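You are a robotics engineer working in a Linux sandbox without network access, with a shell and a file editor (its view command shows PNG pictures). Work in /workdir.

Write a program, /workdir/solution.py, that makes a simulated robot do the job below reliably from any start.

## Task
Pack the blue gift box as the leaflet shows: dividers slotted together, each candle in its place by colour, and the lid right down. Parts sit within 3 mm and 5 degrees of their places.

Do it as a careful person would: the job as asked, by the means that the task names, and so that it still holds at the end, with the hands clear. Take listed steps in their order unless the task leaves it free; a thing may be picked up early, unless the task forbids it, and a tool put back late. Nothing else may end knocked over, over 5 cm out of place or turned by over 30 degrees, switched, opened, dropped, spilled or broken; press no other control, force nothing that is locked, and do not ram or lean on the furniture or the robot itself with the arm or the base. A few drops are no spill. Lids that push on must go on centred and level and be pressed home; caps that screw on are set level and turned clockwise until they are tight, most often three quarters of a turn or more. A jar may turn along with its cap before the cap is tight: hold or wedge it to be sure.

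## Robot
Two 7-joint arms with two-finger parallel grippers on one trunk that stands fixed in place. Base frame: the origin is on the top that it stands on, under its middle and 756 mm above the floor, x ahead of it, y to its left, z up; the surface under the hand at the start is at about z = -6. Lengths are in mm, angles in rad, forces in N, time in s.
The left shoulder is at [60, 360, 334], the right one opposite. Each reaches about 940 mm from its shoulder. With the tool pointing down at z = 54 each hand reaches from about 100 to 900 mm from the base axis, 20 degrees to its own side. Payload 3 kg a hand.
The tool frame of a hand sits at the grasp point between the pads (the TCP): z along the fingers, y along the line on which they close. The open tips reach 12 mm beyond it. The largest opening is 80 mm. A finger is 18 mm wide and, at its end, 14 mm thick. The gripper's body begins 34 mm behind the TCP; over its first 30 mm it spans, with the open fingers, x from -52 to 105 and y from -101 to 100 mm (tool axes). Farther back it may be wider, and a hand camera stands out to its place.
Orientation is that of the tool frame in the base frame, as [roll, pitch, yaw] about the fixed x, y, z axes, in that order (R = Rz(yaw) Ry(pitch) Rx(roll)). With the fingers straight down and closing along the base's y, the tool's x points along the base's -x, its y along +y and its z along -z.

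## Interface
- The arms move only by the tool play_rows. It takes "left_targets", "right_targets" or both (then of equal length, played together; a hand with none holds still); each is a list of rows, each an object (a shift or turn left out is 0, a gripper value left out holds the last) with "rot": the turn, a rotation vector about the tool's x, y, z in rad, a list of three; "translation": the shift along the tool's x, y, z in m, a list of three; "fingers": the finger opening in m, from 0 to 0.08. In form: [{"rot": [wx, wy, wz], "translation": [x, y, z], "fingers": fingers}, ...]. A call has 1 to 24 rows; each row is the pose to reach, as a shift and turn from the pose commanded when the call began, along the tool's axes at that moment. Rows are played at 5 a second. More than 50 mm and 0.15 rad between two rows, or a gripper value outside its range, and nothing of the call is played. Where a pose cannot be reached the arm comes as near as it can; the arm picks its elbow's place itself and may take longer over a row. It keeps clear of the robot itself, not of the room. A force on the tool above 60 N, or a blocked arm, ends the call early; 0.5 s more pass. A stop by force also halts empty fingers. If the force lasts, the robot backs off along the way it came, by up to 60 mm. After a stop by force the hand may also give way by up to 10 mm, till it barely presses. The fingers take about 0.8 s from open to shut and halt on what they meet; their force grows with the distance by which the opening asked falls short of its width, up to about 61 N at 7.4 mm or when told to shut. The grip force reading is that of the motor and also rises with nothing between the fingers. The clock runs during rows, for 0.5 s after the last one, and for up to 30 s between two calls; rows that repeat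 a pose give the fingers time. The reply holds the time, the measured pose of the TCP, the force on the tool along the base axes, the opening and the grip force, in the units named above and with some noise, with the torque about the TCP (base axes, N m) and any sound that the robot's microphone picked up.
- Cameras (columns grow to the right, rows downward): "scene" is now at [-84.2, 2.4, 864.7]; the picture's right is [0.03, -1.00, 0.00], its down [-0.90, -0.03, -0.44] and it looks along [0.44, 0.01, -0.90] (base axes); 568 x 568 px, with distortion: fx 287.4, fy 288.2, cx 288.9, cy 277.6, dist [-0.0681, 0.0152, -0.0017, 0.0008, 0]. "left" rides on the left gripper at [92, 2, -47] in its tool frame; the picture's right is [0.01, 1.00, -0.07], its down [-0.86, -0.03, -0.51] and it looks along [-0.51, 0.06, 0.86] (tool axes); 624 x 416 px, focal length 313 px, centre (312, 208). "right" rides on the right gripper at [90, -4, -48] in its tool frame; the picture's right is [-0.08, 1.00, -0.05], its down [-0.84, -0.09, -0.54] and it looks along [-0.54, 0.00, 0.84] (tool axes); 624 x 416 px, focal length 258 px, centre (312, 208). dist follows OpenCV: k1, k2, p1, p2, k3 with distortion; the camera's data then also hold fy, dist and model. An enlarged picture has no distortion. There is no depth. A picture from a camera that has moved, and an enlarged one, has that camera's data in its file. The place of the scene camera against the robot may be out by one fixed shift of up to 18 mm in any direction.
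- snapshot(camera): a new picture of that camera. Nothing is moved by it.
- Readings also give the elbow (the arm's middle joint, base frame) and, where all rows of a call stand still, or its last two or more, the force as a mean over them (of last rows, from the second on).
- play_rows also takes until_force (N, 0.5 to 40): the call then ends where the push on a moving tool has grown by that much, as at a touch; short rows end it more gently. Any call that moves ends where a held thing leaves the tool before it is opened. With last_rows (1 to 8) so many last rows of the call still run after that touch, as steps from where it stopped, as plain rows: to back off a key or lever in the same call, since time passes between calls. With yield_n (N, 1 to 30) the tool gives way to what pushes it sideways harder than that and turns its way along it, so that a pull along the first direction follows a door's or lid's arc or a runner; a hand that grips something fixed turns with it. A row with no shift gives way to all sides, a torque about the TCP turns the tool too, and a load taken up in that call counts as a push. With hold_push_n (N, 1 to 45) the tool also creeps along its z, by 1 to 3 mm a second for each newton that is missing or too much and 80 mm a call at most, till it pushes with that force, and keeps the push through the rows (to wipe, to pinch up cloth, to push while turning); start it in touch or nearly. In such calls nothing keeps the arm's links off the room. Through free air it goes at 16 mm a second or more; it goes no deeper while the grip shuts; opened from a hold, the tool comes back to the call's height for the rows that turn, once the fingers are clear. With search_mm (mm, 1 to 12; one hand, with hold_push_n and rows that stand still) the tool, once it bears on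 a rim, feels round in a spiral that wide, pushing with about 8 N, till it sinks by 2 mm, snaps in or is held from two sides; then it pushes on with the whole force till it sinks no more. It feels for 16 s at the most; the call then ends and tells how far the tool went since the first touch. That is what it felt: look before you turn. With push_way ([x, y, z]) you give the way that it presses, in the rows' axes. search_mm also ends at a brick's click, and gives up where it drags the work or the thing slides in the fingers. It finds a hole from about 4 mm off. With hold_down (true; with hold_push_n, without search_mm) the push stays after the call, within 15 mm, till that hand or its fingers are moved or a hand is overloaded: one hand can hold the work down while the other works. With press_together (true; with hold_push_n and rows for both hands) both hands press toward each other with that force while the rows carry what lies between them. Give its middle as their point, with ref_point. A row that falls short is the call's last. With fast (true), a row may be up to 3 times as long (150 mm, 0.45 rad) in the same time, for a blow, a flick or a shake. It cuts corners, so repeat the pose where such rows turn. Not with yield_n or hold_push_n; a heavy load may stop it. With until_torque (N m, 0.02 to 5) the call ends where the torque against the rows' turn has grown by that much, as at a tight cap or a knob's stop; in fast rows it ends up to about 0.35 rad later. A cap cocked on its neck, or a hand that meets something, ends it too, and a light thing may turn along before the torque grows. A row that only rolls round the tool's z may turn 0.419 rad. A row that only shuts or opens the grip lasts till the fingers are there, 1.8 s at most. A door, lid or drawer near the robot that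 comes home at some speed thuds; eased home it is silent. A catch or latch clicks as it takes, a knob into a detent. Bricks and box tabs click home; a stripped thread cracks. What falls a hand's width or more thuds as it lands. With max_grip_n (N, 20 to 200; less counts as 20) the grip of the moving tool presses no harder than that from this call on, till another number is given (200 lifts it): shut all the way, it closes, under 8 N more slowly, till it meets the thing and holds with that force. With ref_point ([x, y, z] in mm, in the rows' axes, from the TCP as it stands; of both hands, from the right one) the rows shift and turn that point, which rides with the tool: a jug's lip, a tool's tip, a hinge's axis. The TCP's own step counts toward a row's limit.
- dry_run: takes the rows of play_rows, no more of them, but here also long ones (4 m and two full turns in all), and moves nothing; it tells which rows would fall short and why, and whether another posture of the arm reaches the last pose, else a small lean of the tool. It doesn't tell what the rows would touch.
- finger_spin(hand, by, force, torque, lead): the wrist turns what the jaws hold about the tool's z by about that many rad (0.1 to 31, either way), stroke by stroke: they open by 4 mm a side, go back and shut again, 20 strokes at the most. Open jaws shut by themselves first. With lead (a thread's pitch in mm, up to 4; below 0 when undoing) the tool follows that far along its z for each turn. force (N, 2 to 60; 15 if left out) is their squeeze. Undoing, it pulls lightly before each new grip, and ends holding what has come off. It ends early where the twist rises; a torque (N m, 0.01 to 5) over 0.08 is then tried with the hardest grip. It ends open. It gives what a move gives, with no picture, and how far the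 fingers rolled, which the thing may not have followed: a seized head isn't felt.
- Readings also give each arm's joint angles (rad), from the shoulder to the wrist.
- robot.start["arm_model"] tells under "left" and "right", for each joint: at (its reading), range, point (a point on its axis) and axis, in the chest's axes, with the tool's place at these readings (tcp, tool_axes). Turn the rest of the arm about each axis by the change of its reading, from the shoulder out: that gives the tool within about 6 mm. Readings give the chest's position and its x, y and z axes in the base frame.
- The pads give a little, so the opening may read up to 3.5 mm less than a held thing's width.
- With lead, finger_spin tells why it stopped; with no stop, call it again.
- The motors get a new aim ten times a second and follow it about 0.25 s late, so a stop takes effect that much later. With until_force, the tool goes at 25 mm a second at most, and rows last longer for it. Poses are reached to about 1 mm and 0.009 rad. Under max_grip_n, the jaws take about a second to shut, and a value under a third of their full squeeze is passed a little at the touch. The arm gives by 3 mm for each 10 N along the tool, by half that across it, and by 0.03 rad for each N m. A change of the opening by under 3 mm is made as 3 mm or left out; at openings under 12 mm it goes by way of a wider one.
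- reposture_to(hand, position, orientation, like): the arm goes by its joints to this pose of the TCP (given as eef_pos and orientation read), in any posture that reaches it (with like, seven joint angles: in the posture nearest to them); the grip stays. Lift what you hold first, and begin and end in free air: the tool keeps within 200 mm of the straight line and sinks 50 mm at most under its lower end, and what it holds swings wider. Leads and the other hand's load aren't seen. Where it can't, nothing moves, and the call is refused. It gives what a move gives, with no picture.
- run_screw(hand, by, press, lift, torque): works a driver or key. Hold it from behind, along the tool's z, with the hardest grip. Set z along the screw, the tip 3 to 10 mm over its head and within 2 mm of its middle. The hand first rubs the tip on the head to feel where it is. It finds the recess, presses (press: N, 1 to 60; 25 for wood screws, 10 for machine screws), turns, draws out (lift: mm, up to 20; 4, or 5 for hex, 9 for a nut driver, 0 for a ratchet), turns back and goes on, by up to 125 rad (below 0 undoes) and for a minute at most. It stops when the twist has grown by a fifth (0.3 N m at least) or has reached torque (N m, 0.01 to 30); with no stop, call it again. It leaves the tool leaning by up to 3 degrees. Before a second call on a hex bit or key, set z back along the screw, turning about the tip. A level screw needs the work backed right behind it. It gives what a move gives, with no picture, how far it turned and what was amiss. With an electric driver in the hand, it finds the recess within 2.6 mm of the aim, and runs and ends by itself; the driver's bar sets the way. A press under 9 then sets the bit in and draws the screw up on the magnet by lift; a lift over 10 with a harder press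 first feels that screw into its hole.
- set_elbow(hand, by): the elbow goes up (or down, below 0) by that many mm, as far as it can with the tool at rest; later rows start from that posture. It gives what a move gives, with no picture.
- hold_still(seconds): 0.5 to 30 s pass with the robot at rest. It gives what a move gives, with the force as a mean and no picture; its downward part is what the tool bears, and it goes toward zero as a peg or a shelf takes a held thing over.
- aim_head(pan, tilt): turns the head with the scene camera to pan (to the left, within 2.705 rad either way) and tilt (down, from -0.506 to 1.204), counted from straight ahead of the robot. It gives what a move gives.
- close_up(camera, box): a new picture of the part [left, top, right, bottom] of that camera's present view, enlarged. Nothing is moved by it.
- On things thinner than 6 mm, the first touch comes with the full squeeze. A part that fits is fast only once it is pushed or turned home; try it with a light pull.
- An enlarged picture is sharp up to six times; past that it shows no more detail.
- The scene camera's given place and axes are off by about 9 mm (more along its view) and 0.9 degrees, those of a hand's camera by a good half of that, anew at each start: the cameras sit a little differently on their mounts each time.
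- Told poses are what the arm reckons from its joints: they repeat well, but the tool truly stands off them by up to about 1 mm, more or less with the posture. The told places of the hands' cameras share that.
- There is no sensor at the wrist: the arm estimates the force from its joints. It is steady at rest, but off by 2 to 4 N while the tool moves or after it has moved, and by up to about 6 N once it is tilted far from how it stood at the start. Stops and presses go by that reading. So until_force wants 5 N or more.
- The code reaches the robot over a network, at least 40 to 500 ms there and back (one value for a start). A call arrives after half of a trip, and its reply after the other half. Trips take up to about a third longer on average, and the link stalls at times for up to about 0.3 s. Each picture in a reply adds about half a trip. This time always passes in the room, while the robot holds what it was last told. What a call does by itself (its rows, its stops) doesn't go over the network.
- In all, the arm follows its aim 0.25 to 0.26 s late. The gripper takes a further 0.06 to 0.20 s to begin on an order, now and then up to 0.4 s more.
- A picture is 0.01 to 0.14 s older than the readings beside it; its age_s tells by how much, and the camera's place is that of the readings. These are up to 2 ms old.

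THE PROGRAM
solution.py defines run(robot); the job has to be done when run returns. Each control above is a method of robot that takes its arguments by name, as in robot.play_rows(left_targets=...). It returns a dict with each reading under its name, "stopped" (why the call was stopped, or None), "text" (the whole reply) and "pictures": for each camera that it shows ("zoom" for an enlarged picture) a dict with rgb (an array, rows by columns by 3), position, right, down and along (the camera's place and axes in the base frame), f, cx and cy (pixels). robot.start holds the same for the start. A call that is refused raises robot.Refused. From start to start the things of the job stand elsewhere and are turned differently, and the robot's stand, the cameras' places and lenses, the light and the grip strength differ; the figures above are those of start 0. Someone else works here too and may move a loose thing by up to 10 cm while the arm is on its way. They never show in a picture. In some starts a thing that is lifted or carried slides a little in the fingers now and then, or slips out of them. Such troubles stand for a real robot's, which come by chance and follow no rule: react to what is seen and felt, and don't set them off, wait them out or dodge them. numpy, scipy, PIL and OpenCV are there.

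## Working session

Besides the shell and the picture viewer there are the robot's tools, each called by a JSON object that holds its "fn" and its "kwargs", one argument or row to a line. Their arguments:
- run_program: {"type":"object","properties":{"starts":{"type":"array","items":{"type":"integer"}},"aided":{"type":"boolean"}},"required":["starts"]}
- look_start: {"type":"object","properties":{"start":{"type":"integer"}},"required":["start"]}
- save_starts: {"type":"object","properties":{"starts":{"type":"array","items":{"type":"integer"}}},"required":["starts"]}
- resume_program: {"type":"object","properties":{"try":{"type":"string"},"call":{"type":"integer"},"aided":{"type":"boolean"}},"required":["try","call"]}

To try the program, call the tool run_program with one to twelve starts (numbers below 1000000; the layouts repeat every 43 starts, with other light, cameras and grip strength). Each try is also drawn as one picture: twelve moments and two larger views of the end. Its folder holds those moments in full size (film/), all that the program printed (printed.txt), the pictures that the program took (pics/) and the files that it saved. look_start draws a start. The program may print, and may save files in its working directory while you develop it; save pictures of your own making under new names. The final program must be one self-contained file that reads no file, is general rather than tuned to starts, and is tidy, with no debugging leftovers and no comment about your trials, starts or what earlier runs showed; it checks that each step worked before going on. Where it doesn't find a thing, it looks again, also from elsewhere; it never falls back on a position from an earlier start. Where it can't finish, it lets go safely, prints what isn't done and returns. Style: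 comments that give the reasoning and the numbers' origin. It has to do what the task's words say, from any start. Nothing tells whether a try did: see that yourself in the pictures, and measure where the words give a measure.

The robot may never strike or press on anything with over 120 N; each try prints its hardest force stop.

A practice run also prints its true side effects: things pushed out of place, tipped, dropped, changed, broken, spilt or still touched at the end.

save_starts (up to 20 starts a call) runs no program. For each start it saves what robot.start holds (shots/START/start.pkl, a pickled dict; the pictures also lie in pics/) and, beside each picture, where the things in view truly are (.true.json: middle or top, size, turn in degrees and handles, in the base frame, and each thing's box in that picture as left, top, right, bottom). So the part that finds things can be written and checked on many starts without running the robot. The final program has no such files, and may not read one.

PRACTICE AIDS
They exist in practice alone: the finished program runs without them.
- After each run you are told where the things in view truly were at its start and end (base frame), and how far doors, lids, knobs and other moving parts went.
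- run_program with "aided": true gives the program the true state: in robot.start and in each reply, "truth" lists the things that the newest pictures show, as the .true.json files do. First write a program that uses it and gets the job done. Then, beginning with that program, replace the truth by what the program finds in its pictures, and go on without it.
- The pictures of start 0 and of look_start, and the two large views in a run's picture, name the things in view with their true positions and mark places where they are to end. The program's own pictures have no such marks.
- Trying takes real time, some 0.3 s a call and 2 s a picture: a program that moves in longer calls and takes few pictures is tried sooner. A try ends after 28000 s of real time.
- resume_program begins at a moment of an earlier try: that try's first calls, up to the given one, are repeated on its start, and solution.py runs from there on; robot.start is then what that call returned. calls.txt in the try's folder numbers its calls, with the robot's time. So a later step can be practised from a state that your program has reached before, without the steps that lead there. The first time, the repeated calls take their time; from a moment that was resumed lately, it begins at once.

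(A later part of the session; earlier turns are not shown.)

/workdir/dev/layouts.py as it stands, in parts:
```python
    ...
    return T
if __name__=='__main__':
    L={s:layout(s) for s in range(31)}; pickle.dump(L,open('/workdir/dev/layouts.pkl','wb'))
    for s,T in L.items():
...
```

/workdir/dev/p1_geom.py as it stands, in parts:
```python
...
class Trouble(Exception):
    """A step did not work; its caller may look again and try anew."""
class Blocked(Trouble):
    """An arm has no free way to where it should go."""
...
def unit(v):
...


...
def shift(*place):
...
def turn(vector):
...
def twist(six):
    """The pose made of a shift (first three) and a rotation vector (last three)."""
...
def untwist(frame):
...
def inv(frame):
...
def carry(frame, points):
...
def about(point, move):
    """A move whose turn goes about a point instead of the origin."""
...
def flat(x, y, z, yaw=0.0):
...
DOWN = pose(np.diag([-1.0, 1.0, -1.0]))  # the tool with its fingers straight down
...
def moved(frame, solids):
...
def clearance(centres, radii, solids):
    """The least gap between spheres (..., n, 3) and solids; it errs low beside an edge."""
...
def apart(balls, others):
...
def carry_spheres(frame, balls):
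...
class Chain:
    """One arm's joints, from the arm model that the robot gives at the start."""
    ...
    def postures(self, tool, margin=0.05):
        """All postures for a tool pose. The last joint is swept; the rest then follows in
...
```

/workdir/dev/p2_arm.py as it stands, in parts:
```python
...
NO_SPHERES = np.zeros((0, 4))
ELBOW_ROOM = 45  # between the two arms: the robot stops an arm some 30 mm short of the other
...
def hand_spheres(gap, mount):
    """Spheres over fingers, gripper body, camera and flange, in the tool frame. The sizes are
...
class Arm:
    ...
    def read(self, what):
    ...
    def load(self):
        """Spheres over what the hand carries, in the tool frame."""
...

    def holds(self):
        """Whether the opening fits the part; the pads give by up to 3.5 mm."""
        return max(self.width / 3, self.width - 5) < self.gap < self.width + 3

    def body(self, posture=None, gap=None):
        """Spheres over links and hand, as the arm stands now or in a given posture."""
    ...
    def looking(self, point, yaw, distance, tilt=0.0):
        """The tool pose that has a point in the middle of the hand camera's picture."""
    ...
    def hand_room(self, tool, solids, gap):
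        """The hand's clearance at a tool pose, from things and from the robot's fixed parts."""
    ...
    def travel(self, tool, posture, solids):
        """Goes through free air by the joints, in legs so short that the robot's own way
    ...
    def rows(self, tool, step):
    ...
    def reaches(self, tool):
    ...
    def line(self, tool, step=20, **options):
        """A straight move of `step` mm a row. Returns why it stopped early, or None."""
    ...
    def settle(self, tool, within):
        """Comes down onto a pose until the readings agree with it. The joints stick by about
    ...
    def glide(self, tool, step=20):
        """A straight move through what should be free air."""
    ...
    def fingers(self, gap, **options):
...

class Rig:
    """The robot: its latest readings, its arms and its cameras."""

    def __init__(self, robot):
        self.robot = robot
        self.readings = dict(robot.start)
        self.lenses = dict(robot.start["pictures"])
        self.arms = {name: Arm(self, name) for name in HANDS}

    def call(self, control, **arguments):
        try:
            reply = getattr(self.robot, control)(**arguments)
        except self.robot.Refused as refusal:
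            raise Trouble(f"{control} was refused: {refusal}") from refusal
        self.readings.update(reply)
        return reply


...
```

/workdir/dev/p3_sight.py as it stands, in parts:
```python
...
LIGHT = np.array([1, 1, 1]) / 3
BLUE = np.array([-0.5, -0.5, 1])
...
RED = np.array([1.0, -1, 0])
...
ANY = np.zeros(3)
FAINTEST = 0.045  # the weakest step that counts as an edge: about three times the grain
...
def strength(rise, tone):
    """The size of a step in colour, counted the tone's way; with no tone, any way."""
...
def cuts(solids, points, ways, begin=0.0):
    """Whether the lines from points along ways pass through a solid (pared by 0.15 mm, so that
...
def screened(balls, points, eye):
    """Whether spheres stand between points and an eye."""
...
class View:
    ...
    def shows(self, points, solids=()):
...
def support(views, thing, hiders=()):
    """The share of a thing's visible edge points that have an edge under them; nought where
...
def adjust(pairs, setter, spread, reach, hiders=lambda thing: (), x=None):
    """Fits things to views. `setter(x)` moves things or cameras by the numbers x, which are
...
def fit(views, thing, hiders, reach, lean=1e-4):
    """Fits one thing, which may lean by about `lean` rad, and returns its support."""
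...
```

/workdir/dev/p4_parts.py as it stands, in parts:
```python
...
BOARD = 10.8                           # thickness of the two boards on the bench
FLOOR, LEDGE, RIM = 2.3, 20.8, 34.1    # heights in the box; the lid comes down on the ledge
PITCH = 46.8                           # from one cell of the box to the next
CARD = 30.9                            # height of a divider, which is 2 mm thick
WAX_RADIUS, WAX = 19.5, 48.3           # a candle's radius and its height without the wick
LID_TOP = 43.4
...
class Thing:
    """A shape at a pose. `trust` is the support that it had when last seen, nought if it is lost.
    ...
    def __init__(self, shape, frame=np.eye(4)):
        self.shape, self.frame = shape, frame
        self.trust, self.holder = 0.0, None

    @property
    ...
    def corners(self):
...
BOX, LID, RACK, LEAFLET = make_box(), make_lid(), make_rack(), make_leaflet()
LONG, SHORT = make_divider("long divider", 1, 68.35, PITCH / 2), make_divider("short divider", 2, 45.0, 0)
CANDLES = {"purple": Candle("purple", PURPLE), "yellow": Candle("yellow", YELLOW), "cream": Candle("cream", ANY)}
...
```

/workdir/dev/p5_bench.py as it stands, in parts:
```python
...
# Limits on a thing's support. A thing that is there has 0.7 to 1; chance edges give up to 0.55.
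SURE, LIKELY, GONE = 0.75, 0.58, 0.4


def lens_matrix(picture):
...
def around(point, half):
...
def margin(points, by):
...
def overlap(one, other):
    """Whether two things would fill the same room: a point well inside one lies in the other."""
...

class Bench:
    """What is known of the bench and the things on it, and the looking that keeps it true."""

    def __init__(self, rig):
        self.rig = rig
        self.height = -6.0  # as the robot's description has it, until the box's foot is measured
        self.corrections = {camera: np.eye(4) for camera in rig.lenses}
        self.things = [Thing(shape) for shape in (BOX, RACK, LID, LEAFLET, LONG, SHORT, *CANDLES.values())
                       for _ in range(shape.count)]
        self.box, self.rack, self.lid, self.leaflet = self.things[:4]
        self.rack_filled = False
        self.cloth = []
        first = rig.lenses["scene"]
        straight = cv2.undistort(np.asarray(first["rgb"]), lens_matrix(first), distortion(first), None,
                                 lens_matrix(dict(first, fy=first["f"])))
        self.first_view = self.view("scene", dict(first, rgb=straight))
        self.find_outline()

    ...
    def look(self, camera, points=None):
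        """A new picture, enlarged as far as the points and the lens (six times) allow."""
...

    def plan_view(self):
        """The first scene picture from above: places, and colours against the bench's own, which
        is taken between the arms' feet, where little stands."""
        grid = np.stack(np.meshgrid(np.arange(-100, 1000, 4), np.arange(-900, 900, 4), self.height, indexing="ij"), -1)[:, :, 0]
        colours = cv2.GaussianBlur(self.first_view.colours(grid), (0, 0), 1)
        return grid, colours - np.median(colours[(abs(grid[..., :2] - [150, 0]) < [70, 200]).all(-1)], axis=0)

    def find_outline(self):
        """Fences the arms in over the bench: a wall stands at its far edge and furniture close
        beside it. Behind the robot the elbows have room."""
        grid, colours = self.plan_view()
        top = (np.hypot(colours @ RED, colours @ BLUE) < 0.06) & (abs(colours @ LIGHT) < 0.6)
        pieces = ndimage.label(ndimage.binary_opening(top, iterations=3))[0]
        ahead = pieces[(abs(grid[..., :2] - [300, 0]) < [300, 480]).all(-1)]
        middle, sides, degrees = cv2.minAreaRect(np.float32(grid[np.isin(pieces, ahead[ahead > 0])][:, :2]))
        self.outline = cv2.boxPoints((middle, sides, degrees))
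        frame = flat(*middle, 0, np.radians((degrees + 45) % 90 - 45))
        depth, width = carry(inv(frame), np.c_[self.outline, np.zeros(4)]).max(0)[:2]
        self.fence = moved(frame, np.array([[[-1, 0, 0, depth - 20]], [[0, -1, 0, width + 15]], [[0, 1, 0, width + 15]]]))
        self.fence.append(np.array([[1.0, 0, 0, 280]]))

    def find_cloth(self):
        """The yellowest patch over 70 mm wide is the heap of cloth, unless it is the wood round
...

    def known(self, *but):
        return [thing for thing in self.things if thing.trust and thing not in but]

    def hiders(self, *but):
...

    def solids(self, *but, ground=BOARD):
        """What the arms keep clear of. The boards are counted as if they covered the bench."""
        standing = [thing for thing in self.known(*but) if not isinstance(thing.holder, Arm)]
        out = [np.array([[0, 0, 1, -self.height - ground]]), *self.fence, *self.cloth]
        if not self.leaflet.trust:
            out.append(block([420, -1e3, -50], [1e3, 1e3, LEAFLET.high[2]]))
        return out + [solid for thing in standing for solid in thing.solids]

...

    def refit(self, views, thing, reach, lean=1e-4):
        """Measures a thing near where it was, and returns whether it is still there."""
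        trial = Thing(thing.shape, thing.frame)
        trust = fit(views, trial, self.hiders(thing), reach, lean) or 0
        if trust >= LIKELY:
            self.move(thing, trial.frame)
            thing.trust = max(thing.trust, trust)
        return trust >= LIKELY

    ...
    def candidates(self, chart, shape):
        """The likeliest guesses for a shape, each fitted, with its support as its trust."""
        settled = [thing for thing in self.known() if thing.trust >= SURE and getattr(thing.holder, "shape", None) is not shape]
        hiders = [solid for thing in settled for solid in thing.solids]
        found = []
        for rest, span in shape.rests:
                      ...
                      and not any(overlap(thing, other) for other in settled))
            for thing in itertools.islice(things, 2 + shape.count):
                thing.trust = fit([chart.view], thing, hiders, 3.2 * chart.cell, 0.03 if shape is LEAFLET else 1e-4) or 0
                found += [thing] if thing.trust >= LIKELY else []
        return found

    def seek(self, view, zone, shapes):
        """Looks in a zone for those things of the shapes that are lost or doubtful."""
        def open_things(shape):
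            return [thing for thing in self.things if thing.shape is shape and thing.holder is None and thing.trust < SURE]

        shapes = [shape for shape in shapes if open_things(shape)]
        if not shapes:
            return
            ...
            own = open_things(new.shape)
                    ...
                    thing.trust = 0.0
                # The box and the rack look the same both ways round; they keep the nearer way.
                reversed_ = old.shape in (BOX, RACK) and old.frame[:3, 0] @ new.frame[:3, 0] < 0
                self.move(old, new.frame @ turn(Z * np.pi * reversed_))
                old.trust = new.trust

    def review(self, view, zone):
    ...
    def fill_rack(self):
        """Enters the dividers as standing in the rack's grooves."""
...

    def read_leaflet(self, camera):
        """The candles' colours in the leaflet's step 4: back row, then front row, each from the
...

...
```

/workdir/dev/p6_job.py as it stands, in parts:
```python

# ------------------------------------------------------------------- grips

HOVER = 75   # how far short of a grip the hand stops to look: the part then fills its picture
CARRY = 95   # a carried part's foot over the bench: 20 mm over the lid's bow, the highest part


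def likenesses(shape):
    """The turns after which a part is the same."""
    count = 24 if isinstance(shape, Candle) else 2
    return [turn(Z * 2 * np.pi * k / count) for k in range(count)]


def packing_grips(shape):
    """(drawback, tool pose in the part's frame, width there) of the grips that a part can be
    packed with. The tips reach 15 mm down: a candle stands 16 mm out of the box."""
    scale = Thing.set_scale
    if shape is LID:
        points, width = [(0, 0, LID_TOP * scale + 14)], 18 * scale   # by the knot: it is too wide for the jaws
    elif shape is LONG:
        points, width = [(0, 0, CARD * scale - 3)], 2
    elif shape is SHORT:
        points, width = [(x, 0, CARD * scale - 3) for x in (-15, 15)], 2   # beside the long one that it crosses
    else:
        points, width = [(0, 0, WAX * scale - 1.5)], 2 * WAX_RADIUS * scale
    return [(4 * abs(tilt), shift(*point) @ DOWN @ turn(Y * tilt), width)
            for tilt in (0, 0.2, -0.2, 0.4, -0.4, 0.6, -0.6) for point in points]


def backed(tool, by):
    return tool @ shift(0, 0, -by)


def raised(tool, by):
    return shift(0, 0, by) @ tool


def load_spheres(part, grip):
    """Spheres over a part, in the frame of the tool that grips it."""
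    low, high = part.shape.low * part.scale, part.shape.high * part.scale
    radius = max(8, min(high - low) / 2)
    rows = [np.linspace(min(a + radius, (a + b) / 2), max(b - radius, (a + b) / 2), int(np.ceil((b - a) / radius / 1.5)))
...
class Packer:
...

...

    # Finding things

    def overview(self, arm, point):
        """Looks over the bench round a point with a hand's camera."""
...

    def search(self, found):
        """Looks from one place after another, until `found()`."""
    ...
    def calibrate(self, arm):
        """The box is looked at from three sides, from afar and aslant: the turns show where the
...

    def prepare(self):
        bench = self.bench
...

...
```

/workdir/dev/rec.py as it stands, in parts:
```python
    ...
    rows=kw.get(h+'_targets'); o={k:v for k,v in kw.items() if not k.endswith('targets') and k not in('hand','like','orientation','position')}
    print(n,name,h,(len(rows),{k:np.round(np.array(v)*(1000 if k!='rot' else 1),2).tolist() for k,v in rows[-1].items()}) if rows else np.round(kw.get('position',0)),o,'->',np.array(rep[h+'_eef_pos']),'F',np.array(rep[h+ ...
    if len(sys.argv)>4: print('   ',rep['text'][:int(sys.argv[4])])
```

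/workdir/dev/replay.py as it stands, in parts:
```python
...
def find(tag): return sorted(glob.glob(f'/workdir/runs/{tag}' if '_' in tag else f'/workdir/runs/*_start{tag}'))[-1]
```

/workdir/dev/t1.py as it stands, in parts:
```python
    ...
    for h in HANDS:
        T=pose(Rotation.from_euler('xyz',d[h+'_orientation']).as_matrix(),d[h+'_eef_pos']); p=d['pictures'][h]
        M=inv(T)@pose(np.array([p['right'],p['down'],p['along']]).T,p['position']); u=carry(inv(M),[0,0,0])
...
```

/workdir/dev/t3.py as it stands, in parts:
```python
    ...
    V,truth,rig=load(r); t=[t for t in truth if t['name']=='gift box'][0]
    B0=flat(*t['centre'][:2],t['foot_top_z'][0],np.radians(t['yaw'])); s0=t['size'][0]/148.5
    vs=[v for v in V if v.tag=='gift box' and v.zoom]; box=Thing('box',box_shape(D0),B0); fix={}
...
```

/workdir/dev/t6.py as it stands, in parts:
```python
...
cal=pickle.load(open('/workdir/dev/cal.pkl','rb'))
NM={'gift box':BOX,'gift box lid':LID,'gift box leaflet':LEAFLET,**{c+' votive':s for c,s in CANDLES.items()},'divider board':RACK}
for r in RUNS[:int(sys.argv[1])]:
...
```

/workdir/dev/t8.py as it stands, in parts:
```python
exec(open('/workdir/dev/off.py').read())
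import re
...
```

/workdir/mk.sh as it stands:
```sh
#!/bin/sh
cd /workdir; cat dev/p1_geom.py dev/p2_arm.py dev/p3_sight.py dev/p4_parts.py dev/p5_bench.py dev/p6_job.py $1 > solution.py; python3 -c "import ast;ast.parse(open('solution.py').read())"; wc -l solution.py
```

```bash
cd /workdir && python3 - <<'EOF'
p='dev/p5_bench.py'; s=open(p).read()
s=s.replace('''        self.cloth = []
        first =''','''        self.cloth = []
        self.clearings = []  # places that were seen to have only bare bench within CLEARING mm
        self.mistakes = []   # things that a closer look didn't bear out
        first =''')
s=s.replace('''SURE, LIKELY, GONE = 0.75, 0.58, 0.4
''','''SURE, LIKELY, GONE = 0.75, 0.58, 0.4
CLEARING = 60  # room for a lying candle and the open fingers beside it
''')
s=s.replace('''    def plan_view(self):
        """The first scene picture from above: places, and colours against the bench's own, which
        is taken between the arms' feet, where little stands."""''','''    def plan_view(self, view):
        """A scene picture from above: places, and colours against the bench's own, which is
        taken between the arms' feet, where little stands."""''')
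s=s.replace("cv2.GaussianBlur(self.first_view.colours(grid), (0, 0), 1)","cv2.GaussianBlur(view.colours(grid), (0, 0), 1)")
s=s.replace("self.plan_view()","self.plan_view(self.first_view)")
s=s.replace('''        top = (np.hypot(colours @ RED, colours @ BLUE) < 0.06) & (abs(colours @ LIGHT) < 0.6)
        pieces = ndimage.label(ndimage.binary_opening(top, iterations=3))[0]''','''        pieces = ndimage.label(ndimage.binary_opening(bare(colours), iterations=3))[0]''')
s=s.replace('''class Bench:''','''def bare(colours):
    """Where a plan view has the bench's own hue, in light or shade."""
    return (np.hypot(colours @ RED, colours @ BLUE) < 0.06) & (abs(colours @ LIGHT) < 0.6)


def wick_strength(view, candle, hiders):
    """How plainly a thin line stands out of a candle's top; None where that is out of sight."""
    wick = carry(candle.scaled, np.outer(WAX + np.arange(2.5, 6.6), Z))
    if not view.shows(wick, [candle.hull, *hiders]).all():
        return None
    across = unit(np.cross(candle.frame[:3, 2], view.eye - wick[0]))
    profile = view.colours(wick[:, None] + np.outer(np.linspace(-4, 4, 33), across)).mean(0)
    left, middle, right = profile[:-14], profile[7:-7], profile[14:]
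    return (np.minimum(strength(middle - left, ANY), strength(middle - right, ANY)) - strength(left - right, ANY) / 2).max()


class Bench:''')
s=s.replace('''    def known(self, *but):''','''    def find_clearings(self):
        """The roomiest places of bare bench, where a part can be put down for a new grip."""
        zone = np.array([[60, -480], [560, 480]])
        view = self.look("scene", list(itertools.product(*zone.T, [self.height])))
        grid, colours = self.plan_view(view)
        free = ndimage.binary_closing(bare(colours)) & ((grid[..., :2] > zone[0]) & (grid[..., :2] < zone[1])).all(-1)
        free &= clearance(grid[:, :, None] + 15 * Z, 0, self.solids()[1:]) > 0
        room, self.clearings = 4 * ndimage.distance_transform_edt(free), []
        while room.max() > CLEARING and len(self.clearings) < 3:
            self.clearings.append(grid[np.unravel_index(room.argmax(), room.shape)])
            room[np.linalg.norm(grid - self.clearings[-1], axis=-1) < 2 * CLEARING] = 0

    def known(self, *but):''')
s=s.replace('''    def solids(self, *but, ground=BOARD):
        """What the arms keep clear of. The boards are counted as if they covered the bench."""
        standing = [thing for thing in self.known(*but) if not isinstance(thing.holder, Arm)]
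        out = [np.array([[0, 0, 1, -self.height - ground]]), *self.fence, *self.cloth]
''','''    def solids(self, *but, near=None):
        """What the arms keep clear of. The boards are counted as if they covered the bench, save
        for a clearing that holds the point `near`."""
        standing = [thing for thing in self.known(*but) if not isinstance(thing.holder, Arm)]
        boards = [0, 0, 1, -self.height - BOARD]
        out = [np.array([boards])]
        for place in self.clearings:
            if near is not None and np.linalg.norm((near - place)[:2]) < CLEARING / 2:
                out = [np.array([boards, [*way, 0.75 * CLEARING - way @ place]]) for way in (X, Y, -X, -Y)]
                out.append(np.array([[0, 0, 1, -self.height - 2]]))
        out += self.fence + self.cloth
''')
s=s.replace('''            for thing in itertools.islice(things, 2 + shape.count):
                thing.trust = fit([chart.view], thing, hiders, 3.2 * chart.cell, 0.03 if shape is LEAFLET else 1e-4) or 0
                found += [thing] if thing.trust >= LIKELY else []
''','''            for thing in itertools.islice(things, 2 + shape.count):
                contents = []
                if shape in (BOX, RACK):
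                    # They look the same both ways round, and keep the nearer way with what they hold.
                    old = self.box if shape is BOX else self.rack
                    thing.frame = thing.frame @ turn(Z * np.pi * (old.frame[:3, 0] @ thing.frame[:3, 0] < 0))
                    contents = moved(thing.frame @ inv(old.frame), [held.hull for held in self.things if held.holder is old])
                thing.trust = fit([chart.view], thing, hiders + contents, 3.2 * chart.cell, 0.03 if shape is LEAFLET else 1e-4) or 0
                doubted = any(wrong.shape is shape and overlap(wrong, thing) for wrong in self.mistakes)
                found += [thing] if thing.trust >= (SURE if doubted else LIKELY) else []
''')
s=s.replace('''                # The box and the rack look the same both ways round; they keep the nearer way.
                reversed_ = old.shape in (BOX, RACK) and old.frame[:3, 0] @ new.frame[:3, 0] < 0
                self.move(old, new.frame @ turn(Z * np.pi * reversed_))
''','''                self.move(old, new.frame)
''')
s=s.replace('''    def read_leaflet(self, camera):''','''    def find_wick(self, view, candle):
        """Turns a lying candle's frame so that its top is the end with the wick. Returns whether
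        the view tells: a wick has a strength of 0.1 or more, a plain end hardly any."""
        other_way = Thing(candle.shape, candle.frame @ shift(0, 0, WAX * candle.scale) @ turn(X * np.pi))
        top, foot = (wick_strength(view, way, self.hiders(candle)) for way in (candle, other_way))
        print("wick", top, foot)
        top, foot = (FAINTEST if end is None else end for end in (top, foot))
        if foot > top:
            candle.frame = other_way.frame
        return abs(top - foot) > FAINTEST / 2

    def read_leaflet(self, camera):''')
open(p,'w').write(s)

p='dev/p4_parts.py'; s=open(p).read()
s=s.replace("        self.trust, self.holder = 0.0, None\n","        self.trust, self.holder, self.tries = 0.0, None, 0\n")
open(p,'w').write(s)

s=open('dev/p6_job.py').read()
keep=s[s.index("    # Finding things"):s.index("    def prepare(self):")]
new='''

# ------------------------------------------------------------------- grips

HOVER = 75   # how far short of a grip the hand stops to look: the part then fills its picture
CARRY = 95   # a carried part's foot over the bench: 20 mm over the lid's bow, the highest part

Grip = collections.namedtuple("Grip", "drawback tool width")  # the tool's pose is in the part's frame
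Reach = collections.namedtuple("Reach", "cost arm frame grip opening posture")  # of a part at `frame`


def likenesses(shape):
    """The turns after which a part is the same."""
    count = 24 if isinstance(shape, Candle) else 2
    return [turn(Z * 2 * np.pi * k / count) for k in range(count)]


def packing_grips(shape):
    """The grips from above that a part can be packed with, upright or tilted along the fingers'
    faces. The tips reach 15 mm down: a candle stands 16 mm out of the box."""
    scale = Thing.set_scale
    if shape is LID:
        points, width = [(0, 0, LID_TOP * scale + 14)], 18 * scale   # by the knot: it is too wide for the jaws
    elif shape is LONG:
        points, width = [(0, 0, CARD * scale - 3)], 2
    elif shape is SHORT:
        points, width = [(x, 0, CARD * scale - 3) for x in (-15, 15)], 2   # beside the long one that it crosses
    else:
        points, width = [(0, 0, WAX * scale - 1.5)], 2 * WAX_RADIUS * scale
    return [Grip(4 * abs(tilt), shift(*point) @ DOWN @ turn(Y * tilt), width)
            for tilt in (0, 0.2, -0.2, 0.4, -0.4, 0.6, -0.6) for point in points]


def side_grips(part):
    """Grips on a candle from its side: across it, less deep where it lies low, or by its two ends,
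    clear of the wick. The gripper's body, 34 mm behind the TCP, stays off it."""
    if not isinstance(part.shape, Candle):
        return []
    scale = part.scale
    grips = [Grip(0.5 + short / 8 + abs(height - 28) / 20, shift(side * short, 0, height * scale) @ DOWN @ turn(Y * side * tilt),
                  2 * WAX_RADIUS * scale)
             for tilt in np.linspace(0.8, 2.6, 8) for side in (1, -1) for height in (36, 24, 12) for short in (3, 8)]
    grips += [Grip(3, shift(side * 15, 0, WAX / 2 * scale) @ DOWN @ turn(Y * side * np.pi / 2), WAX * scale) for side in (1, -1)]
    return [grip for grip in grips if carry(inv(grip.tool), part.shape.rows[:, :3] * scale)[:, 2].min() > -31]


def backed(tool, by):
    return tool @ shift(0, 0, -by)


def raised(tool, by):
    return shift(0, 0, by) @ tool


class Planner:
    """Chooses hands, grips and postures. Costs are in the units of Chain.strain: under 2 is easy."""

    def __init__(self, bench):
        self.bench = bench

    def reach(self, arm, part, frames, grip, opening, way, limit=12):
        """The easiest way to have a grip, or its like, on a part at one of the frames;
        `way(tool, mm)` leads away from there. None if all cost more than the limit."""
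        best, far = None, self.bench.solids()
        for frame in frames:
            near = self.bench.solids(part, near=frame[:3, 3])
            for same in likenesses(part.shape):
                tool = frame @ same @ grip.tool
                if tool[2, 2] > -0.3 or arm.hand_room(tool, near, opening) < 0.5:
                    continue
                room = min(arm.hand_room(way(tool, by), near, opening) for by in (0, 12, 30, HOVER))
                again = sum(np.linalg.norm(untwist(inv(failed) @ tool) / [25, 25, 25, 0.2, 0.2, 0.2]) < 1 for failed in arm.failures)
                cost = 3 * np.exp(-room / 3) + 2 * again
                if room > 0.5 and cost < limit:
                    strain, posture = arm.plan([way(tool, HOVER), tool], far)
                    if cost + strain < limit:
                        limit = cost + strain
                        best = Reach(limit, arm, frame @ same, grip, opening, posture)
        return best

    def put(self, arm, part, frames, grip, limit=12):
        return self.reach(arm, part, frames, grip, max(13, grip.width + 6), raised, limit)

    def move(self, part, grips, frames):
        """(take, put): how one hand can take a part and put it at one of the frames, or None."""
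        best, limit = None, 16
        for grip, arm in itertools.product(sorted(grips, key=lambda grip: grip.drawback), self.bench.rig.arms.values()):
            # A hand that reaches far across drives the other arm from its own ground.
            outlay = grip.drawback + (min(0, arm.side * part.middle[1]) / 140) ** 2
            if outlay + 1 > limit:
                continue
            wide = self.reach(arm, part, [part.frame], grip, grip.width + 16, backed, limit - outlay)
            take = wide or self.reach(arm, part, [part.frame], grip, grip.width + 10, backed, limit - outlay)
            put = take and self.put(arm, part, frames, grip, limit - outlay - take.cost)
            if put:
                best, limit = (take, put), outlay + take.cost + put.cost
        return best

    def standing(self):
        return [flat(*place) for place in self.bench.clearings]

    def lying(self, part):
        """Frames for a candle lying in a clearing, along the bench's width or toward a shoulder:
        from there a hand can lean over its wick."""
        rest = shift(-WAX / 2 * part.scale, 0, WAX_RADIUS * part.scale) @ turn(Y * np.pi / 2)
        return [flat(*place, yaw) @ rest for place in self.bench.clearings for yaw in (-1.6, -0.8, 0, 0.8, 1.6)]


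# ----------------------------------------------------------------- the job

TRIES = 12  # setbacks in a row after which the job is given up


class Step:
    """One part's seat, as a pose in the box's frame, and the leaflet's picture that shows it."""

    def __init__(self, picture, shape, x, y, z, yaw=0.0):
        self.picture, self.shape, self.part = picture, shape, None
        self.seat = flat(*np.multiply([x * PITCH, y * PITCH, z], Thing.set_scale), yaw)


class Packer:
    def __init__(self, robot):
        self.rig = Rig(robot)
        self.bench = Bench(self.rig)
        self.planner = Planner(self.bench)
        self.arms = list(self.rig.arms.values())
        self.calibrated, self.steps = [], []

    # Going about

    def go(self, arm, tool, posture):
        """Goes to a pose; if the other arm is in the way, that one makes room."""
        try:
            arm.travel(tool, posture, self.bench.solids())
        except Blocked:
            self.park(arm.other, arm.body(posture))
            arm.travel(tool, posture, self.bench.solids())

    def go_to_any(self, arm, tools, keep_off=NO_SPHERES):
        """Goes to the first of the poses that can be held with ease. Returns whether it did."""
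        solids, beside = self.bench.solids(), np.r_[arm.other.body(), keep_off]
        for tool in tools:
            if arm.hand_room(tool, solids, 80) > 15:
                cost, posture = arm.plan([tool], solids, beside + [0, 0, 0, ELBOW_ROOM - 20])
                if cost < 6 and apart(arm.body(posture), beside) > ELBOW_ROOM:
                    with contextlib.suppress(Blocked):
                        arm.travel(tool, posture, solids)
                        return True
        return False

    def park(self, arm, keep_off=NO_SPHERES):
        """High on its own side: out of the head's sight, with its own camera looking round its foot."""
        places = itertools.product((330, 480, 620), (320, 450), range(520, 200, -50))
        if not self.go_to_any(arm, [flat(x, arm.side * y, z, -arm.side * 2.2) @ DOWN for z, x, y in places], keep_off):
            raise Blocked(f"the {arm.name} arm can't get out of the way")

    def withdraw(self, arm):
        """The hands may start close to the wall and the leaflet: up and straight back comes first."""
        arm.line(raised(arm.aim, max(0, 330 - arm.aim[2, 3])), 40)
        arm.line(shift(min(0, 400 - arm.aim[0, 3]), 0, 0) @ arm.aim, 40)

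    def nearer_arm(self, point):
        return max(self.arms, key=lambda arm: (not arm.part, arm.side * point[1]))

'''+keep+'''    def find(self, things):
        """Looks for lost things until one is found: where each was last, then everywhere."""
        def found():
            return any(thing.trust for thing in things)

        for thing in things:
            if not found() and thing.middle[0] > 50:
                self.overview(self.nearer_arm(thing.middle), np.r_[thing.middle[:2], self.bench.height])
        if not found():
            self.search(found)
        if not found():
            raise Trouble(f"no {things[0].shape.name} was found")

    def find_wick(self, candle):
        """Looks at a lying candle square from its side, where both of its ends show."""
        arm, bench = self.nearer_arm(candle.middle), self.bench
        tools = [arm.looking(candle.middle, yaw + candle.tries, distance, tilt)
                 for yaw in np.arange(0, 6.2, 0.3) for distance, tilt in ((210, 0.3), (280, 0))]
        tools.sort(key=lambda tool: abs((tool @ arm.mount)[:3, 2] @ candle.frame[:3, 2]))
        if not self.go_to_any(arm, tools):
            self.park(arm.other)
            self.go_to_any(arm, tools)
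        view = bench.look(arm.name, margin(candle.corners, 25))
        if not bench.refit([view], candle, 10, 0.03):
            bench.lose(candle)
            raise Trouble(f"the {candle.shape.name} isn't where it was")
        if not bench.find_wick(view, candle):
            raise Trouble(f"the {candle.shape.name}'s wick doesn't show")

    def prepare(self):
        """Calibrates the cameras, finds the things and lists the leaflet's steps."""
        bench = self.bench
        for arm in self.arms:
            if arm not in self.calibrated:
                if not bench.box.trust:
                    self.search(lambda: bench.box.trust)
                self.calibrate(arm)
                self.calibrated.append(arm)
                self.park(arm)
        for thing in bench.known(bench.box):
            thing.trust = 0.0  # they were placed by cameras that weren't yet calibrated
        self.search(lambda: all(thing.trust for thing in bench.things if thing.shape not in (LONG, SHORT)))
        colours = bench.read_leaflet("scene")
        if not colours or not bench.rack.trust:
            raise Trouble("the leaflet couldn't be read" if bench.rack.trust else "the rack wasn't found")
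        bench.fill_rack()
        cells = itertools.product((0.5, -0.5), (-1, 0, 1))
        self.steps = [Step(2, LONG, 0, 0, FLOOR), *(Step(3, SHORT, x, 0, FLOOR, np.pi / 2) for x in (-0.5, 0.5)),
                      *(Step(4, CANDLES[colour], x, y, FLOOR) for colour, (y, x) in zip(colours, cells)),
                      Step(5, LID, 0, 0, LEDGE)]

    # Taking

    def sight(self, arm, part, whole):
        """Measures a part with the camera of the hand that is coming for it; in a whole picture,
        its neighbours too. Returns how far it is from where it was thought to be."""
        bench, before = self.bench, part.corners
        thing = part.holder or part
        view = bench.look(arm.name, None if whole else margin(thing.corners, 12))
        if not bench.refit([view], thing, 10 if whole else 4):
            bench.lose(thing)
            return np.inf
        if whole:
            for other in bench.known(thing, bench.leaflet):
                if not other.holder and np.linalg.norm(other.middle - part.middle) < 160:
                    bench.refit([view], other, 8)
            bench.review(view, around(part.middle, 150))
        return np.linalg.norm(part.corners - before, axis=1).max()

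    def take(self, part, reach):
        """Picks a part up and lifts it to carrying height."""
        arm, bench = reach.arm, self.bench
        grip = inv(part.frame) @ reach.frame @ reach.grip.tool
        arm.fingers(reach.opening)
        with arm.trying(part.frame @ grip):
            self.go(arm, backed(part.frame @ grip, HOVER), reach.posture)
        # The first look corrects the scene camera's guess, the second shows whether it has been moved since.
        for whole, allowed, nearer in ((True, 20, 40), (False, 6, 25)):
            if self.sight(arm, part, whole) > allowed:
                raise Trouble(f"the {part.shape.name} isn't where it was")
            tool = part.frame @ grip
            if arm.hand_room(tool, bench.solids(part, near=part.middle), reach.opening) < -1:
                raise Trouble(f"there is no room for that grip on the {part.shape.name}")
            with arm.trying(tool):
                if not arm.reaches(tool):
                    raise Trouble(f"the {arm.name} arm can't reach the {part.shape.name} that way")
                arm.glide(backed(tool, nearer), 10)
        with arm.trying(tool):
            if arm.line(tool, 4, until_force=9):
                raise Trouble(f"the fingers met something on the way to the {part.shape.name}")
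            arm.fingers(0, max_grip_n=40)
            arm.take_hold(part, reach.grip.width)
        arm.lift(bench.height + CARRY)

    # Putting down

    def post_watch(self, part, put, keep_off=NO_SPHERES):
        """Sends the idle hand to where its camera sees the part go in, from low down and across
        the working hand's own line of sight. Returns whether it got there."""
        bench, watcher = self.bench, put.arm.other
        frame = raised(put.frame, 20)
        worker = carry_spheres(frame @ put.grip.tool, hand_spheres(put.opening, put.arm.mount))
        spots = carry(Thing(part.shape, frame).scaled, part.shape.rows[::3, :3])

        def worth(tool):
            eye = (tool @ watcher.mount)[:3, 3]
            across = abs(unit((eye - frame[:3, 3]) * [1, 1, 0]) @ (frame @ put.grip.tool)[:3, 1])
            hidden = screened(worker, spots, eye) | cuts(bench.hiders(part), spots, eye - spots)
            return 0.4 * across - hidden.mean() - np.linalg.norm((tool - watcher.tool)[:3, 3]) / 3000

        tools = [watcher.looking(bench.box.middle + 30 * Z, -watcher.side * yaw, distance, tilt)
                 for tilt, distance in ((-0.5, 330), (-0.35, 380), (-0.5, 430)) for yaw in np.arange(0.4, 2.9, 0.3)]
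        return self.go_to_any(watcher, sorted(tools, key=worth, reverse=True), np.r_[keep_off, put.arm.body(put.posture)])

    def measure(self, cameras, part, pivot, spread, reach):
        """Measures the box and a part together in two cameras, so that what the cameras' poses err
        by drops out. The part may have moved about the pivot by `spread`. Returns its support."""
        bench, box = self.bench, self.bench.box
        views = [bench.look(camera, margin(np.r_[box.corners, part.corners], 6 + reach)) for camera in cameras]
        box_frame, part_frame, camera_frame = box.frame, part.frame, views[1].frame

        def setter(x):
            bench.move(box, box_frame @ flat(*x[:4]))
            part.frame = pivot @ twist(x[4:10]) @ inv(pivot) @ part_frame
            views[1].frame = about(box_frame[:3, 3], twist(x[10:])) @ camera_frame

        adjust(list(itertools.product(views, (box, part))), setter,
               [5, 5, 1, 0.05] + spread + [1.5] * 3 + [0.004] * 3, reach, bench.hiders)
        trust = support(views, box, bench.hiders(box))
        if trust is not None and trust < GONE:
            box.trust = 0.0
            raise Trouble("the box isn't where it was")
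        return support(views, part, bench.hiders(part)) or 0

    def measure_held(self, arm, cameras, reach):
        """Measures how the part sits in the fingers: it can slide and swivel between their faces."""
        arm.check_hold()
        trust = self.measure(cameras, arm.part, arm.tool, [3, 0.7, 3, 0.01, 0.1, 0.01], reach)
        arm.grip = inv(arm.part.frame) @ arm.tool
        return trust

    def lower(self, arm, frame, force):
        """Lowers the held part toward a frame until it pushes with that force, for which the arm
        must aim 0.3 mm farther for each newton. Returns how many mm the part stays short."""
        arm.check_hold()
        arm.line(raised(arm.aim, (frame - arm.part.frame)[2, 3] - 2 - 0.3 * force), 2, until_force=force)
        arm.check_hold()
        return (arm.part.frame - frame)[2, 3]

    def insert(self, step, put, watched):
        """Brings the held part over its seat, lines it up by sight and pushes it home."""
        arm, part, bench, box = put.arm, put.arm.part, self.bench, self.bench.box
        seat = inv(box.frame) @ put.frame
        self.go(arm, raised(put.frame @ arm.grip, CARRY - seat[2, 3]), put.posture)
        cameras = arm.name, arm.other.name if watched or self.post_watch(part, put) else "scene"
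        depth = RIM * part.scale - seat[2, 3]
        for height, within in ((30, 6), (5, 3)):
            arm.glide(raised(box.frame @ seat @ arm.grip, depth + height), 8)
            self.measure_held(arm, cameras, within)
        # The lid has half a millimetre of play on the lip; the other parts have funnels or 3 mm.
        arm.settle(raised(box.frame @ seat @ arm.grip, depth + 4), 0.25 if part.shape is LID else 0.6)
        if self.lower(arm, box.frame @ seat, 8) > 8:
            raise Trouble(f"the {part.shape.name} caught on an edge")
        if not isinstance(part.shape, Candle):
            self.lower(arm, box.frame @ seat, 25 if part.shape is LID else 10)
        arm.let_go(put.opening)
        self.inspect(step, part, cameras)

    def inspect(self, step, part, cameras):
        """Counts a step as done if its part is seen to sit within the task's 3 mm and 5 degrees."""
        box = self.bench.box
        if self.measure(cameras, part, shift(*part.middle), [2, 2, 2, 0.03, 0.03, 0.05], 3) < GONE:
            part.trust = 0.0
            raise Trouble(f"the {part.shape.name} doesn't show in its seat")
        seats = [box.frame @ step.seat @ same for same in likenesses(part.shape)]
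        miss = min((untwist(inv(seat) @ part.frame) for seat in seats), key=lambda miss: abs(miss[5]))
        print("miss", (miss * [1, 1, 1, 57, 57, 57]).round(1))
        step.part, part.holder = part, box

    def set_down(self, put):
        """Sets the held part down in a clearing."""
        arm, part = put.arm, put.arm.part
        self.go(arm, raised(put.frame @ arm.grip, HOVER), put.posture)
        arm.check_hold()
        if self.bench.refit([self.bench.look(arm.name, margin(part.corners, 15))], part, 6, 0.05):
            arm.grip = inv(part.frame) @ arm.tool
        arm.glide(raised(put.frame @ arm.grip, 25), 8)
        if self.lower(arm, put.frame, 6) > 6:
            raise Trouble(f"the {part.shape.name} met something on the way down")
        arm.let_go(put.opening)

    # The whole

    def due(self):
        """The open steps of the leaflet's earliest picture that has any."""
        steps = [step for step in self.steps if not step.part]
        return [step for step in steps if step.picture == steps[0].picture]

    def seats(self, part):
        return [self.bench.box.frame @ step.seat for step in self.due() if step.shape is part.shape]

    def fetch(self):
        """Takes a part that is due. One that can't be packed as it lies is taken so that it can
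        be stood up, or failing that laid down, in a clearing. Returns the plan for putting it."""
        bench, planner = self.bench, self.planner
        parts = [thing for thing in bench.things if thing.holder is not bench.box and self.seats(thing)]
        least = min(part.tries for part in parts)
        parts = [part for part in parts if part.tries < least + 2]  # a stubborn one waits for the others
        self.find([part.holder or part for part in parts])
        # Lying ones come last, when their neighbours are out of the way.
        part = min(parts, key=lambda part: (not part.trust, not part.upright, part.middle[1] < 0, -part.middle[0]))
        part.tries += 1
        if isinstance(part.shape, Candle) and not part.upright:
            self.find_wick(part)
        plan = planner.move(part, packing_grips(part.shape), self.seats(part))
        watched = plan and self.post_watch(part, plan[1], plan[0].arm.body(plan[0].posture))
        if not plan:
            bench.find_clearings()
            plan = planner.move(part, side_grips(part), planner.standing()) or planner.move(part, side_grips(part), planner.lying(part))
        if not plan:
            raise Trouble(f"no grip on the {part.shape.name} is within reach")
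        self.take(part, plan[0])
        return plan[0].arm, watched and [plan[1].frame]

    def deliver(self, arm, watched_seat=None):
        """Packs the held part if its grip allows, else sets it down for a new grip."""
        part, planner = arm.part, self.planner
        grip = Grip(0, arm.grip, arm.width)
        put = planner.put(arm, part, watched_seat or self.seats(part), grip)
        if put:
            step = min(self.due(), key=lambda step: np.linalg.norm((self.bench.box.frame @ step.seat - put.frame)[:3, 3]))
            with arm.trying(put.frame @ arm.grip):
                return self.insert(step, put, watched_seat)
        if not self.bench.clearings:
            self.bench.find_clearings()
        put = planner.put(arm, part, planner.standing(), grip) or planner.put(arm, part, planner.lying(part), grip)
        if not put:
            raise Trouble(f"the {part.shape.name} can't be put anywhere as it is held")
        with arm.trying(put.frame @ arm.grip):
            return self.set_down(put)

    def advance(self):
        self.find([self.bench.box])
        holding = [(arm,) for arm in self.arms if arm.part]
        self.deliver(*(holding[0] if holding else self.fetch()))

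    def recover(self):
        """After a setback: notes what has left the fingers, and brings the hands into free air."""
        for arm in self.arms:
            if arm.part:
                with contextlib.suppress(Trouble):
                    arm.lift(self.bench.height + CARRY)
            if not arm.part and arm.tool[2, 3] < self.bench.height + CARRY:
                arm.fingers(min(80, arm.gap + 12))
                arm.line(backed(arm.aim, HOVER), 10)

    def work(self):
        for arm in self.arms:
            self.withdraw(arm)
        setbacks = 0
        while (self.due() or not self.steps) and setbacks < TRIES:
            open_steps = sum(not step.part for step in self.steps)
            try:
                self.advance() if self.steps else self.prepare()
            except Trouble as trouble:
                print(f"Setback: {trouble}.")
                self.recover()
            setbacks = setbacks + 1 if sum(not step.part for step in self.steps) == open_steps else 0
        for arm in self.arms:
            self.park(arm)


def run(robot):
    Packer(robot).work()
'''
open('dev/p6_job.py','w').write(new)

p='dev/p5_bench.py'; s=open(p).read()
s=s.replace('''    def refit(self, views''','''    def lose(self, thing):
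        self.mistakes.append(Thing(thing.shape, thing.frame))
        thing.trust = 0.0

    def refit(self, views''')
open(p,'w').write(s)

p='dev/p2_arm.py'; s=open(p).read()
s=s.replace('''    def holds(self):
        """Whether the opening fits the part; the pads give by up to 3.5 mm."""
        return max(self.width / 3, self.width - 5) < self.gap < self.width + 3

''','')
s=s.replace('''

class Rig:''','''
    @contextlib.contextmanager
    def trying(self, tool):
        """Notes a tool pose at which the enclosed steps fail, so that the next plan differs."""
        try:
            yield
        except Trouble:
            self.failures.append(tool)
            raise

    def take_hold(self, part, width):
        self.part, self.grip, self.width, part.holder = part, inv(part.frame) @ self.tool, width, self
        self.check_hold()

    def check_hold(self):
        """Brings the held part's pose up to date. It counts as lost unless the opening fits it;
        the pads give by up to 3.5 mm."""
        part = self.part
        part.frame = self.tool @ inv(self.grip)
        if not max(self.width / 3, self.width - 5) < self.gap < self.width + 3:
            self.part, part.holder, part.trust = None, None, 0.0
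            raise Trouble(f"the {part.shape.name} isn't in the fingers")

    def lift(self, height):
        """Lifts the held part straight up till its foot is at a height, or as far as the arm can."""
        self.check_hold()
        self.line(shift(0, 0, max(0, height - self.part.corners[:, 2].min())) @ self.aim, 8)
        self.check_hold()

    def let_go(self, opening):
        self.fingers(opening)
        self.part.holder = self.part = None
        self.line(shift(0, 0, 75) @ self.aim, 10)
        self.fingers(80)


class Rig:''')
s=s.replace("        self.part.holder = self.part = None\n","        self.part.holder, self.part = None, None\n")
open(p,'w').write(s)
EOF
cat > dev/t9.py <<'EOF'
# offline planner check on true layouts
exec(open('/workdir/dev/off.py').read())
for f in ('p5_bench','p6_job'): exec(open(f'/workdir/dev/{f}.py').read())
L=pickle.load(open('/workdir/dev/layouts.pkl','rb'))
def setup(s):
    class R: start=pickle.load(open(f'/workdir/shots/{s}/start.pkl','rb'))
    P=Packer(R); b=P.bench; T=L[s]; g=lambda n:[t for t in T if t['name']==n]
    Thing.set_scale=sc=g('gift box')[0]['size'][0]/149.; b.height=g('gift box')[0]['foot_top_z'][0]
    def put(th,t,d=0):
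        th.trust=1; th.frame=flat(*t['centre'][:2],t['foot_top_z'][0],np.radians(t['yaw']+d))
        if t['tilt']>45: th.frame=flat(*t['centre'],np.radians(t['yaw']+90))@turn(Y*np.pi/2)@shift(0,0,-28*sc)
    put(b.box,g('gift box')[0]); put(b.lid,g('gift box lid')[0])
    if g('gift box leaflet'): put(b.leaflet,g('gift box leaflet')[0])
    put(b.things[4],g('long divider')[0])
    for th,t in zip(b.things[5:7],g('short divider')): put(th,t)
    b.rack.trust=1; b.rack.frame=b.things[5].frame@shift(0,0,-2.6)
    for c,sh in CANDLES.items():
        for th,t in zip([t for t in b.things if t.shape is sh],g(c+' votive')): put(th,t)
    b.find_cloth(); b.look=lambda *a:b.first_view; b.find_clearings()
    cells = itertools.product((0.5, -0.5), (-1, 0, 1))
    P.steps=[Step(2, LONG, 0, 0, FLOOR), *(Step(3, SHORT, x, 0, FLOOR, np.pi / 2) for x in (-0.5, 0.5)),*(Step(4, CANDLES[colour], x, y, FLOOR) for colour, (y, x) in zip('yellow cream purple purple cream yellow'.split(), cells)),Step(5, LID, 0, 0, LEDGE)]
    for a in P.arms:
        for y in range(520,200,-50):
            t=flat(320,a.side*y,330,-a.side*2.2)@DOWN; c,q=a.plan([t],b.solids())
            if c<6 and a.hand_room(t,b.solids(),80)>15: break
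        P.rig.readings.update({a.name+'_joint angles':q,a.name+'_eef_pos':t[:3,3],a.name+'_orientation':Rotation.from_matrix(t[:3,:3]).as_euler('xyz')})
    return P
def desc(pl):
    if not pl: return 'NONE'
    t,p=pl; return '%s d%.1f take %.1f(%.0f°) put %.1f(%.0f°) w%.0f'%(t.arm.name[0],t.grip.drawback,t.cost,np.degrees(np.arccos(-(t.frame@t.grip.tool)[2,2])),p.cost,np.degrees(np.arccos(-(p.frame@p.grip.tool)[2,2])),t.grip.width)
if __name__=='__main__':
  for s in map(int,sys.argv[1:]):
    P=setup(s); b=P.bench; pl=P.planner; out=[]; T0=time.time()
    while P.due():
        parts=[t for t in b.known() if t.holder is not b.box and P.seats(t)]
        part=min(parts, key=lambda part: (not part.trust, not part.upright, part.middle[1] < 0, -part.middle[0]))
        t0=time.time(); plan=pl.move(part,packing_grips(part.shape),P.seats(part))
        tag='%s(%.0f,%.0f)'%(part.shape.name[:4],*part.middle[:2])
        if plan:
            if plan[0].cost+plan[1].cost+plan[0].grip.drawback>6.5 or plan[0].arm.side*part.middle[1]<-270: out.append(tag+' '+desc(plan))
        else:
            for flip in (0,1)[:2-part.upright]:
                t0=time.time(); part.frame=part.frame@(shift(0,0,WAX*part.scale)@turn(X*np.pi) if flip else np.eye(4))
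                p1=pl.move(part,side_grips(part),pl.standing()); k='stand'
                if not p1:
                    p1=pl.move(part,side_grips(part),pl.lying(part)); k='lay'
                    if p1:
                        f=part.frame; part.frame=p1[1].frame; k='lay[then '+desc(pl.move(part,side_grips(part),pl.standing()))+']'; part.frame=f
                out.append('%s wick%.0f %s %s %.0fs'%(tag,np.degrees(np.arctan2(part.frame[1,2],part.frame[0,2])),k,desc(p1),time.time()-t0))
        fr=plan[1].frame if plan else P.seats(part)[0]
        step=min(P.due(),key=lambda step: np.linalg.norm((b.box.frame@step.seat-fr)[:3,3])); step.part=part; part.holder=b.box; part.frame=fr
    print(s,'%.0fs'%(time.time()-T0),[c[:2].astype(int).tolist() for c in b.clearings],'\n    '+'\n    '.join(out),flush=True)
EOF
export OMP_NUM_THREADS=1 OPENBLAS_NUM_THREADS=1; (timeout 550 python3 dev/t9.py 0 5 6 8 12 > /tmp/a.txt 2>&1 &  timeout 550 python3 dev/t9.py 14 22 27 10 23 > /tmp/b.txt 2>&1; wait); cat /tmp/a.txt /tmp/b.txt
```

```text
0 29s [[168, -96], [460, -60], [144, 72]] 
    crea(256,-405) r d1.6 take 5.4(23°) put 2.9(23°) w39
    yell(235,-329) l d0.8 take 1.5(11°) put 3.3(11°) w39
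5 129s [[200, 36], [164, -88], [136, 140]] 
    yell(220,-307) l d0.8 take 1.2(11°) put 2.0(11°) w40
    purp(198,-406) wick0 stand r d1.3 take 1.9(61°) put 3.0(61°) w40 3s
    yell(589,243) wick-22 lay[then NONE] l d1.7 take 1.6(15°) put 0.8(15°) w40 19s
    yell(589,243) wick158 lay[then NONE] l d1.7 take 1.9(15°) put 0.8(15°) w40 24s
    crea(563,366) wick72 lay[then NONE] l d1.7 take 1.4(15°) put 0.8(15°) w40 16s
    crea(563,366) wick-108 lay[then NONE] l d1.7 take 1.7(15°) put 1.3(15°) w40 26s
    crea(175,-206) wick175 lay[then NONE] r d1.7 take 3.0(44°) put 1.2(44°) w40 15s
    crea(175,-206) wick-5 lay[then NONE] r d1.9 take 2.8(44°) put 1.1(44°) w40 15s
6 57s [[164, 144], [148, -60], [388, 184]] 
    long(252,358) wick0 lay NONE 0s
    shor(336,364) l d1.6 take 3.2(23°) put 2.7(23°) w2
    shor(294,361) l d0.8 take 6.4(11°) put 1.9(11°) w2
    crea(219,-327) l d0.8 take 1.9(11°) put 2.3(11°) w38
    purp(286,195) wick-85 lay[then NONE] l d1.7 take 2.5(44°) put 1.3(44°) w38 14s
    purp(286,195) wick95 lay[then NONE] l d1.7 take 2.5(44°) put 1.8(44°) w38 18s
    yell(138,-241) wick1 lay NONE 3s
    yell(138,-241) wick-179 lay NONE 3s
Traceback (most recent call last):
  File "/workdir/dev/t9.py", line 37, in <module>
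    t0=time.time(); plan=pl.move(part,packing_grips(part.shape),P.seats(part))
                         ~~~~~~~^^^^^^^^^^^^^^^^^^^^^^^^^^^^^^^^^^^^^^^^^^^^^^
  File "<string>", line 92, in move
  File "<string>", line 75, in reach
  File "<string>", line 103, in plan
TypeError: unsupported operand type(s) for -: 'float' and 'NoneType'
14 25s [[180, -124], [156, 104], [472, -112]] 
    shor(376,257) l d1.6 take 3.7(23°) put 2.4(23°) w2
    crea(257,-274) l d0.0 take 0.7(0°) put 2.0(0°) w38
    purp(200,-435) r d0.8 take 9.9(11°) put 2.5(11°) w38
    yell(170,-346) wick-1 lay NONE 3s
    yell(170,-346) wick179 lay NONE 3s
22 36s [[432, -20], [148, 136], [144, -92]] 
    long(220,347) wick0 lay NONE 0s
    shor(308,348) l d0.8 take 8.0(11°) put 1.9(11°) w2
    shor(264,348) l d2.4 take 5.6(34°) put 3.5(34°) w2
    purp(160,-261) wick-177 lay NONE 3s
    purp(160,-261) wick3 lay NONE 3s
27 54s [[192, 64], [192, -76], [132, 168]] 
    long(281,318) r d0.0 take 1.4(0°) put 1.1(0°) w2
    shor(325,312) l d1.6 take 3.5(23°) put 2.3(23°) w2
    crea(252,-273) l d0.0 take 0.7(0°) put 1.9(0°) w40
    purp(480,483) wick-96 lay[then NONE] l d1.7 take 1.3(0°) put 1.3(0°) w40 17s
    purp(480,483) wick84 lay[then NONE] l d1.7 take 1.3(0°) put 0.9(0°) w40 14s
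    yell(187,-344) wick177 lay NONE 3s
    yell(187,-344) wick-3 lay NONE 3s
10 37s [[144, 84], [168, -48], [444, -52]] 
    long(254,306) r d1.6 take 2.6(23°) put 1.7(23°) w2
    shor(296,304) r d0.0 take 1.3(0°) put 1.6(0°) w2
    yell(188,-337) wick0 lay NONE 2s
23 81s [[428, -156], [140, -128], [480, 404]] 
    yell(247,333) l d2.4 take 2.4(34°) put 2.9(34°) w39
    yell(279,-383) r d2.4 take 1.9(34°) put 3.1(34°) w39
    crea(247,-476) r d2.4 take 1.5(34°) put 2.9(34°) w39
    crea(500,218) wick-170 lay[then NONE] l d1.7 take 1.5(0°) put 1.0(0°) w39 16s
    crea(500,218) wick10 lay[then NONE] l d1.7 take 1.5(0°) put 0.7(0°) w39 11s
    purp(225,-189) wick93 lay[then NONE] r d1.7 take 2.8(44°) put 1.1(44°) w39 13s
    purp(225,-189) wick-87 lay[then NONE] r d1.7 take 2.8(44°) put 1.1(44°) w39 14s
```

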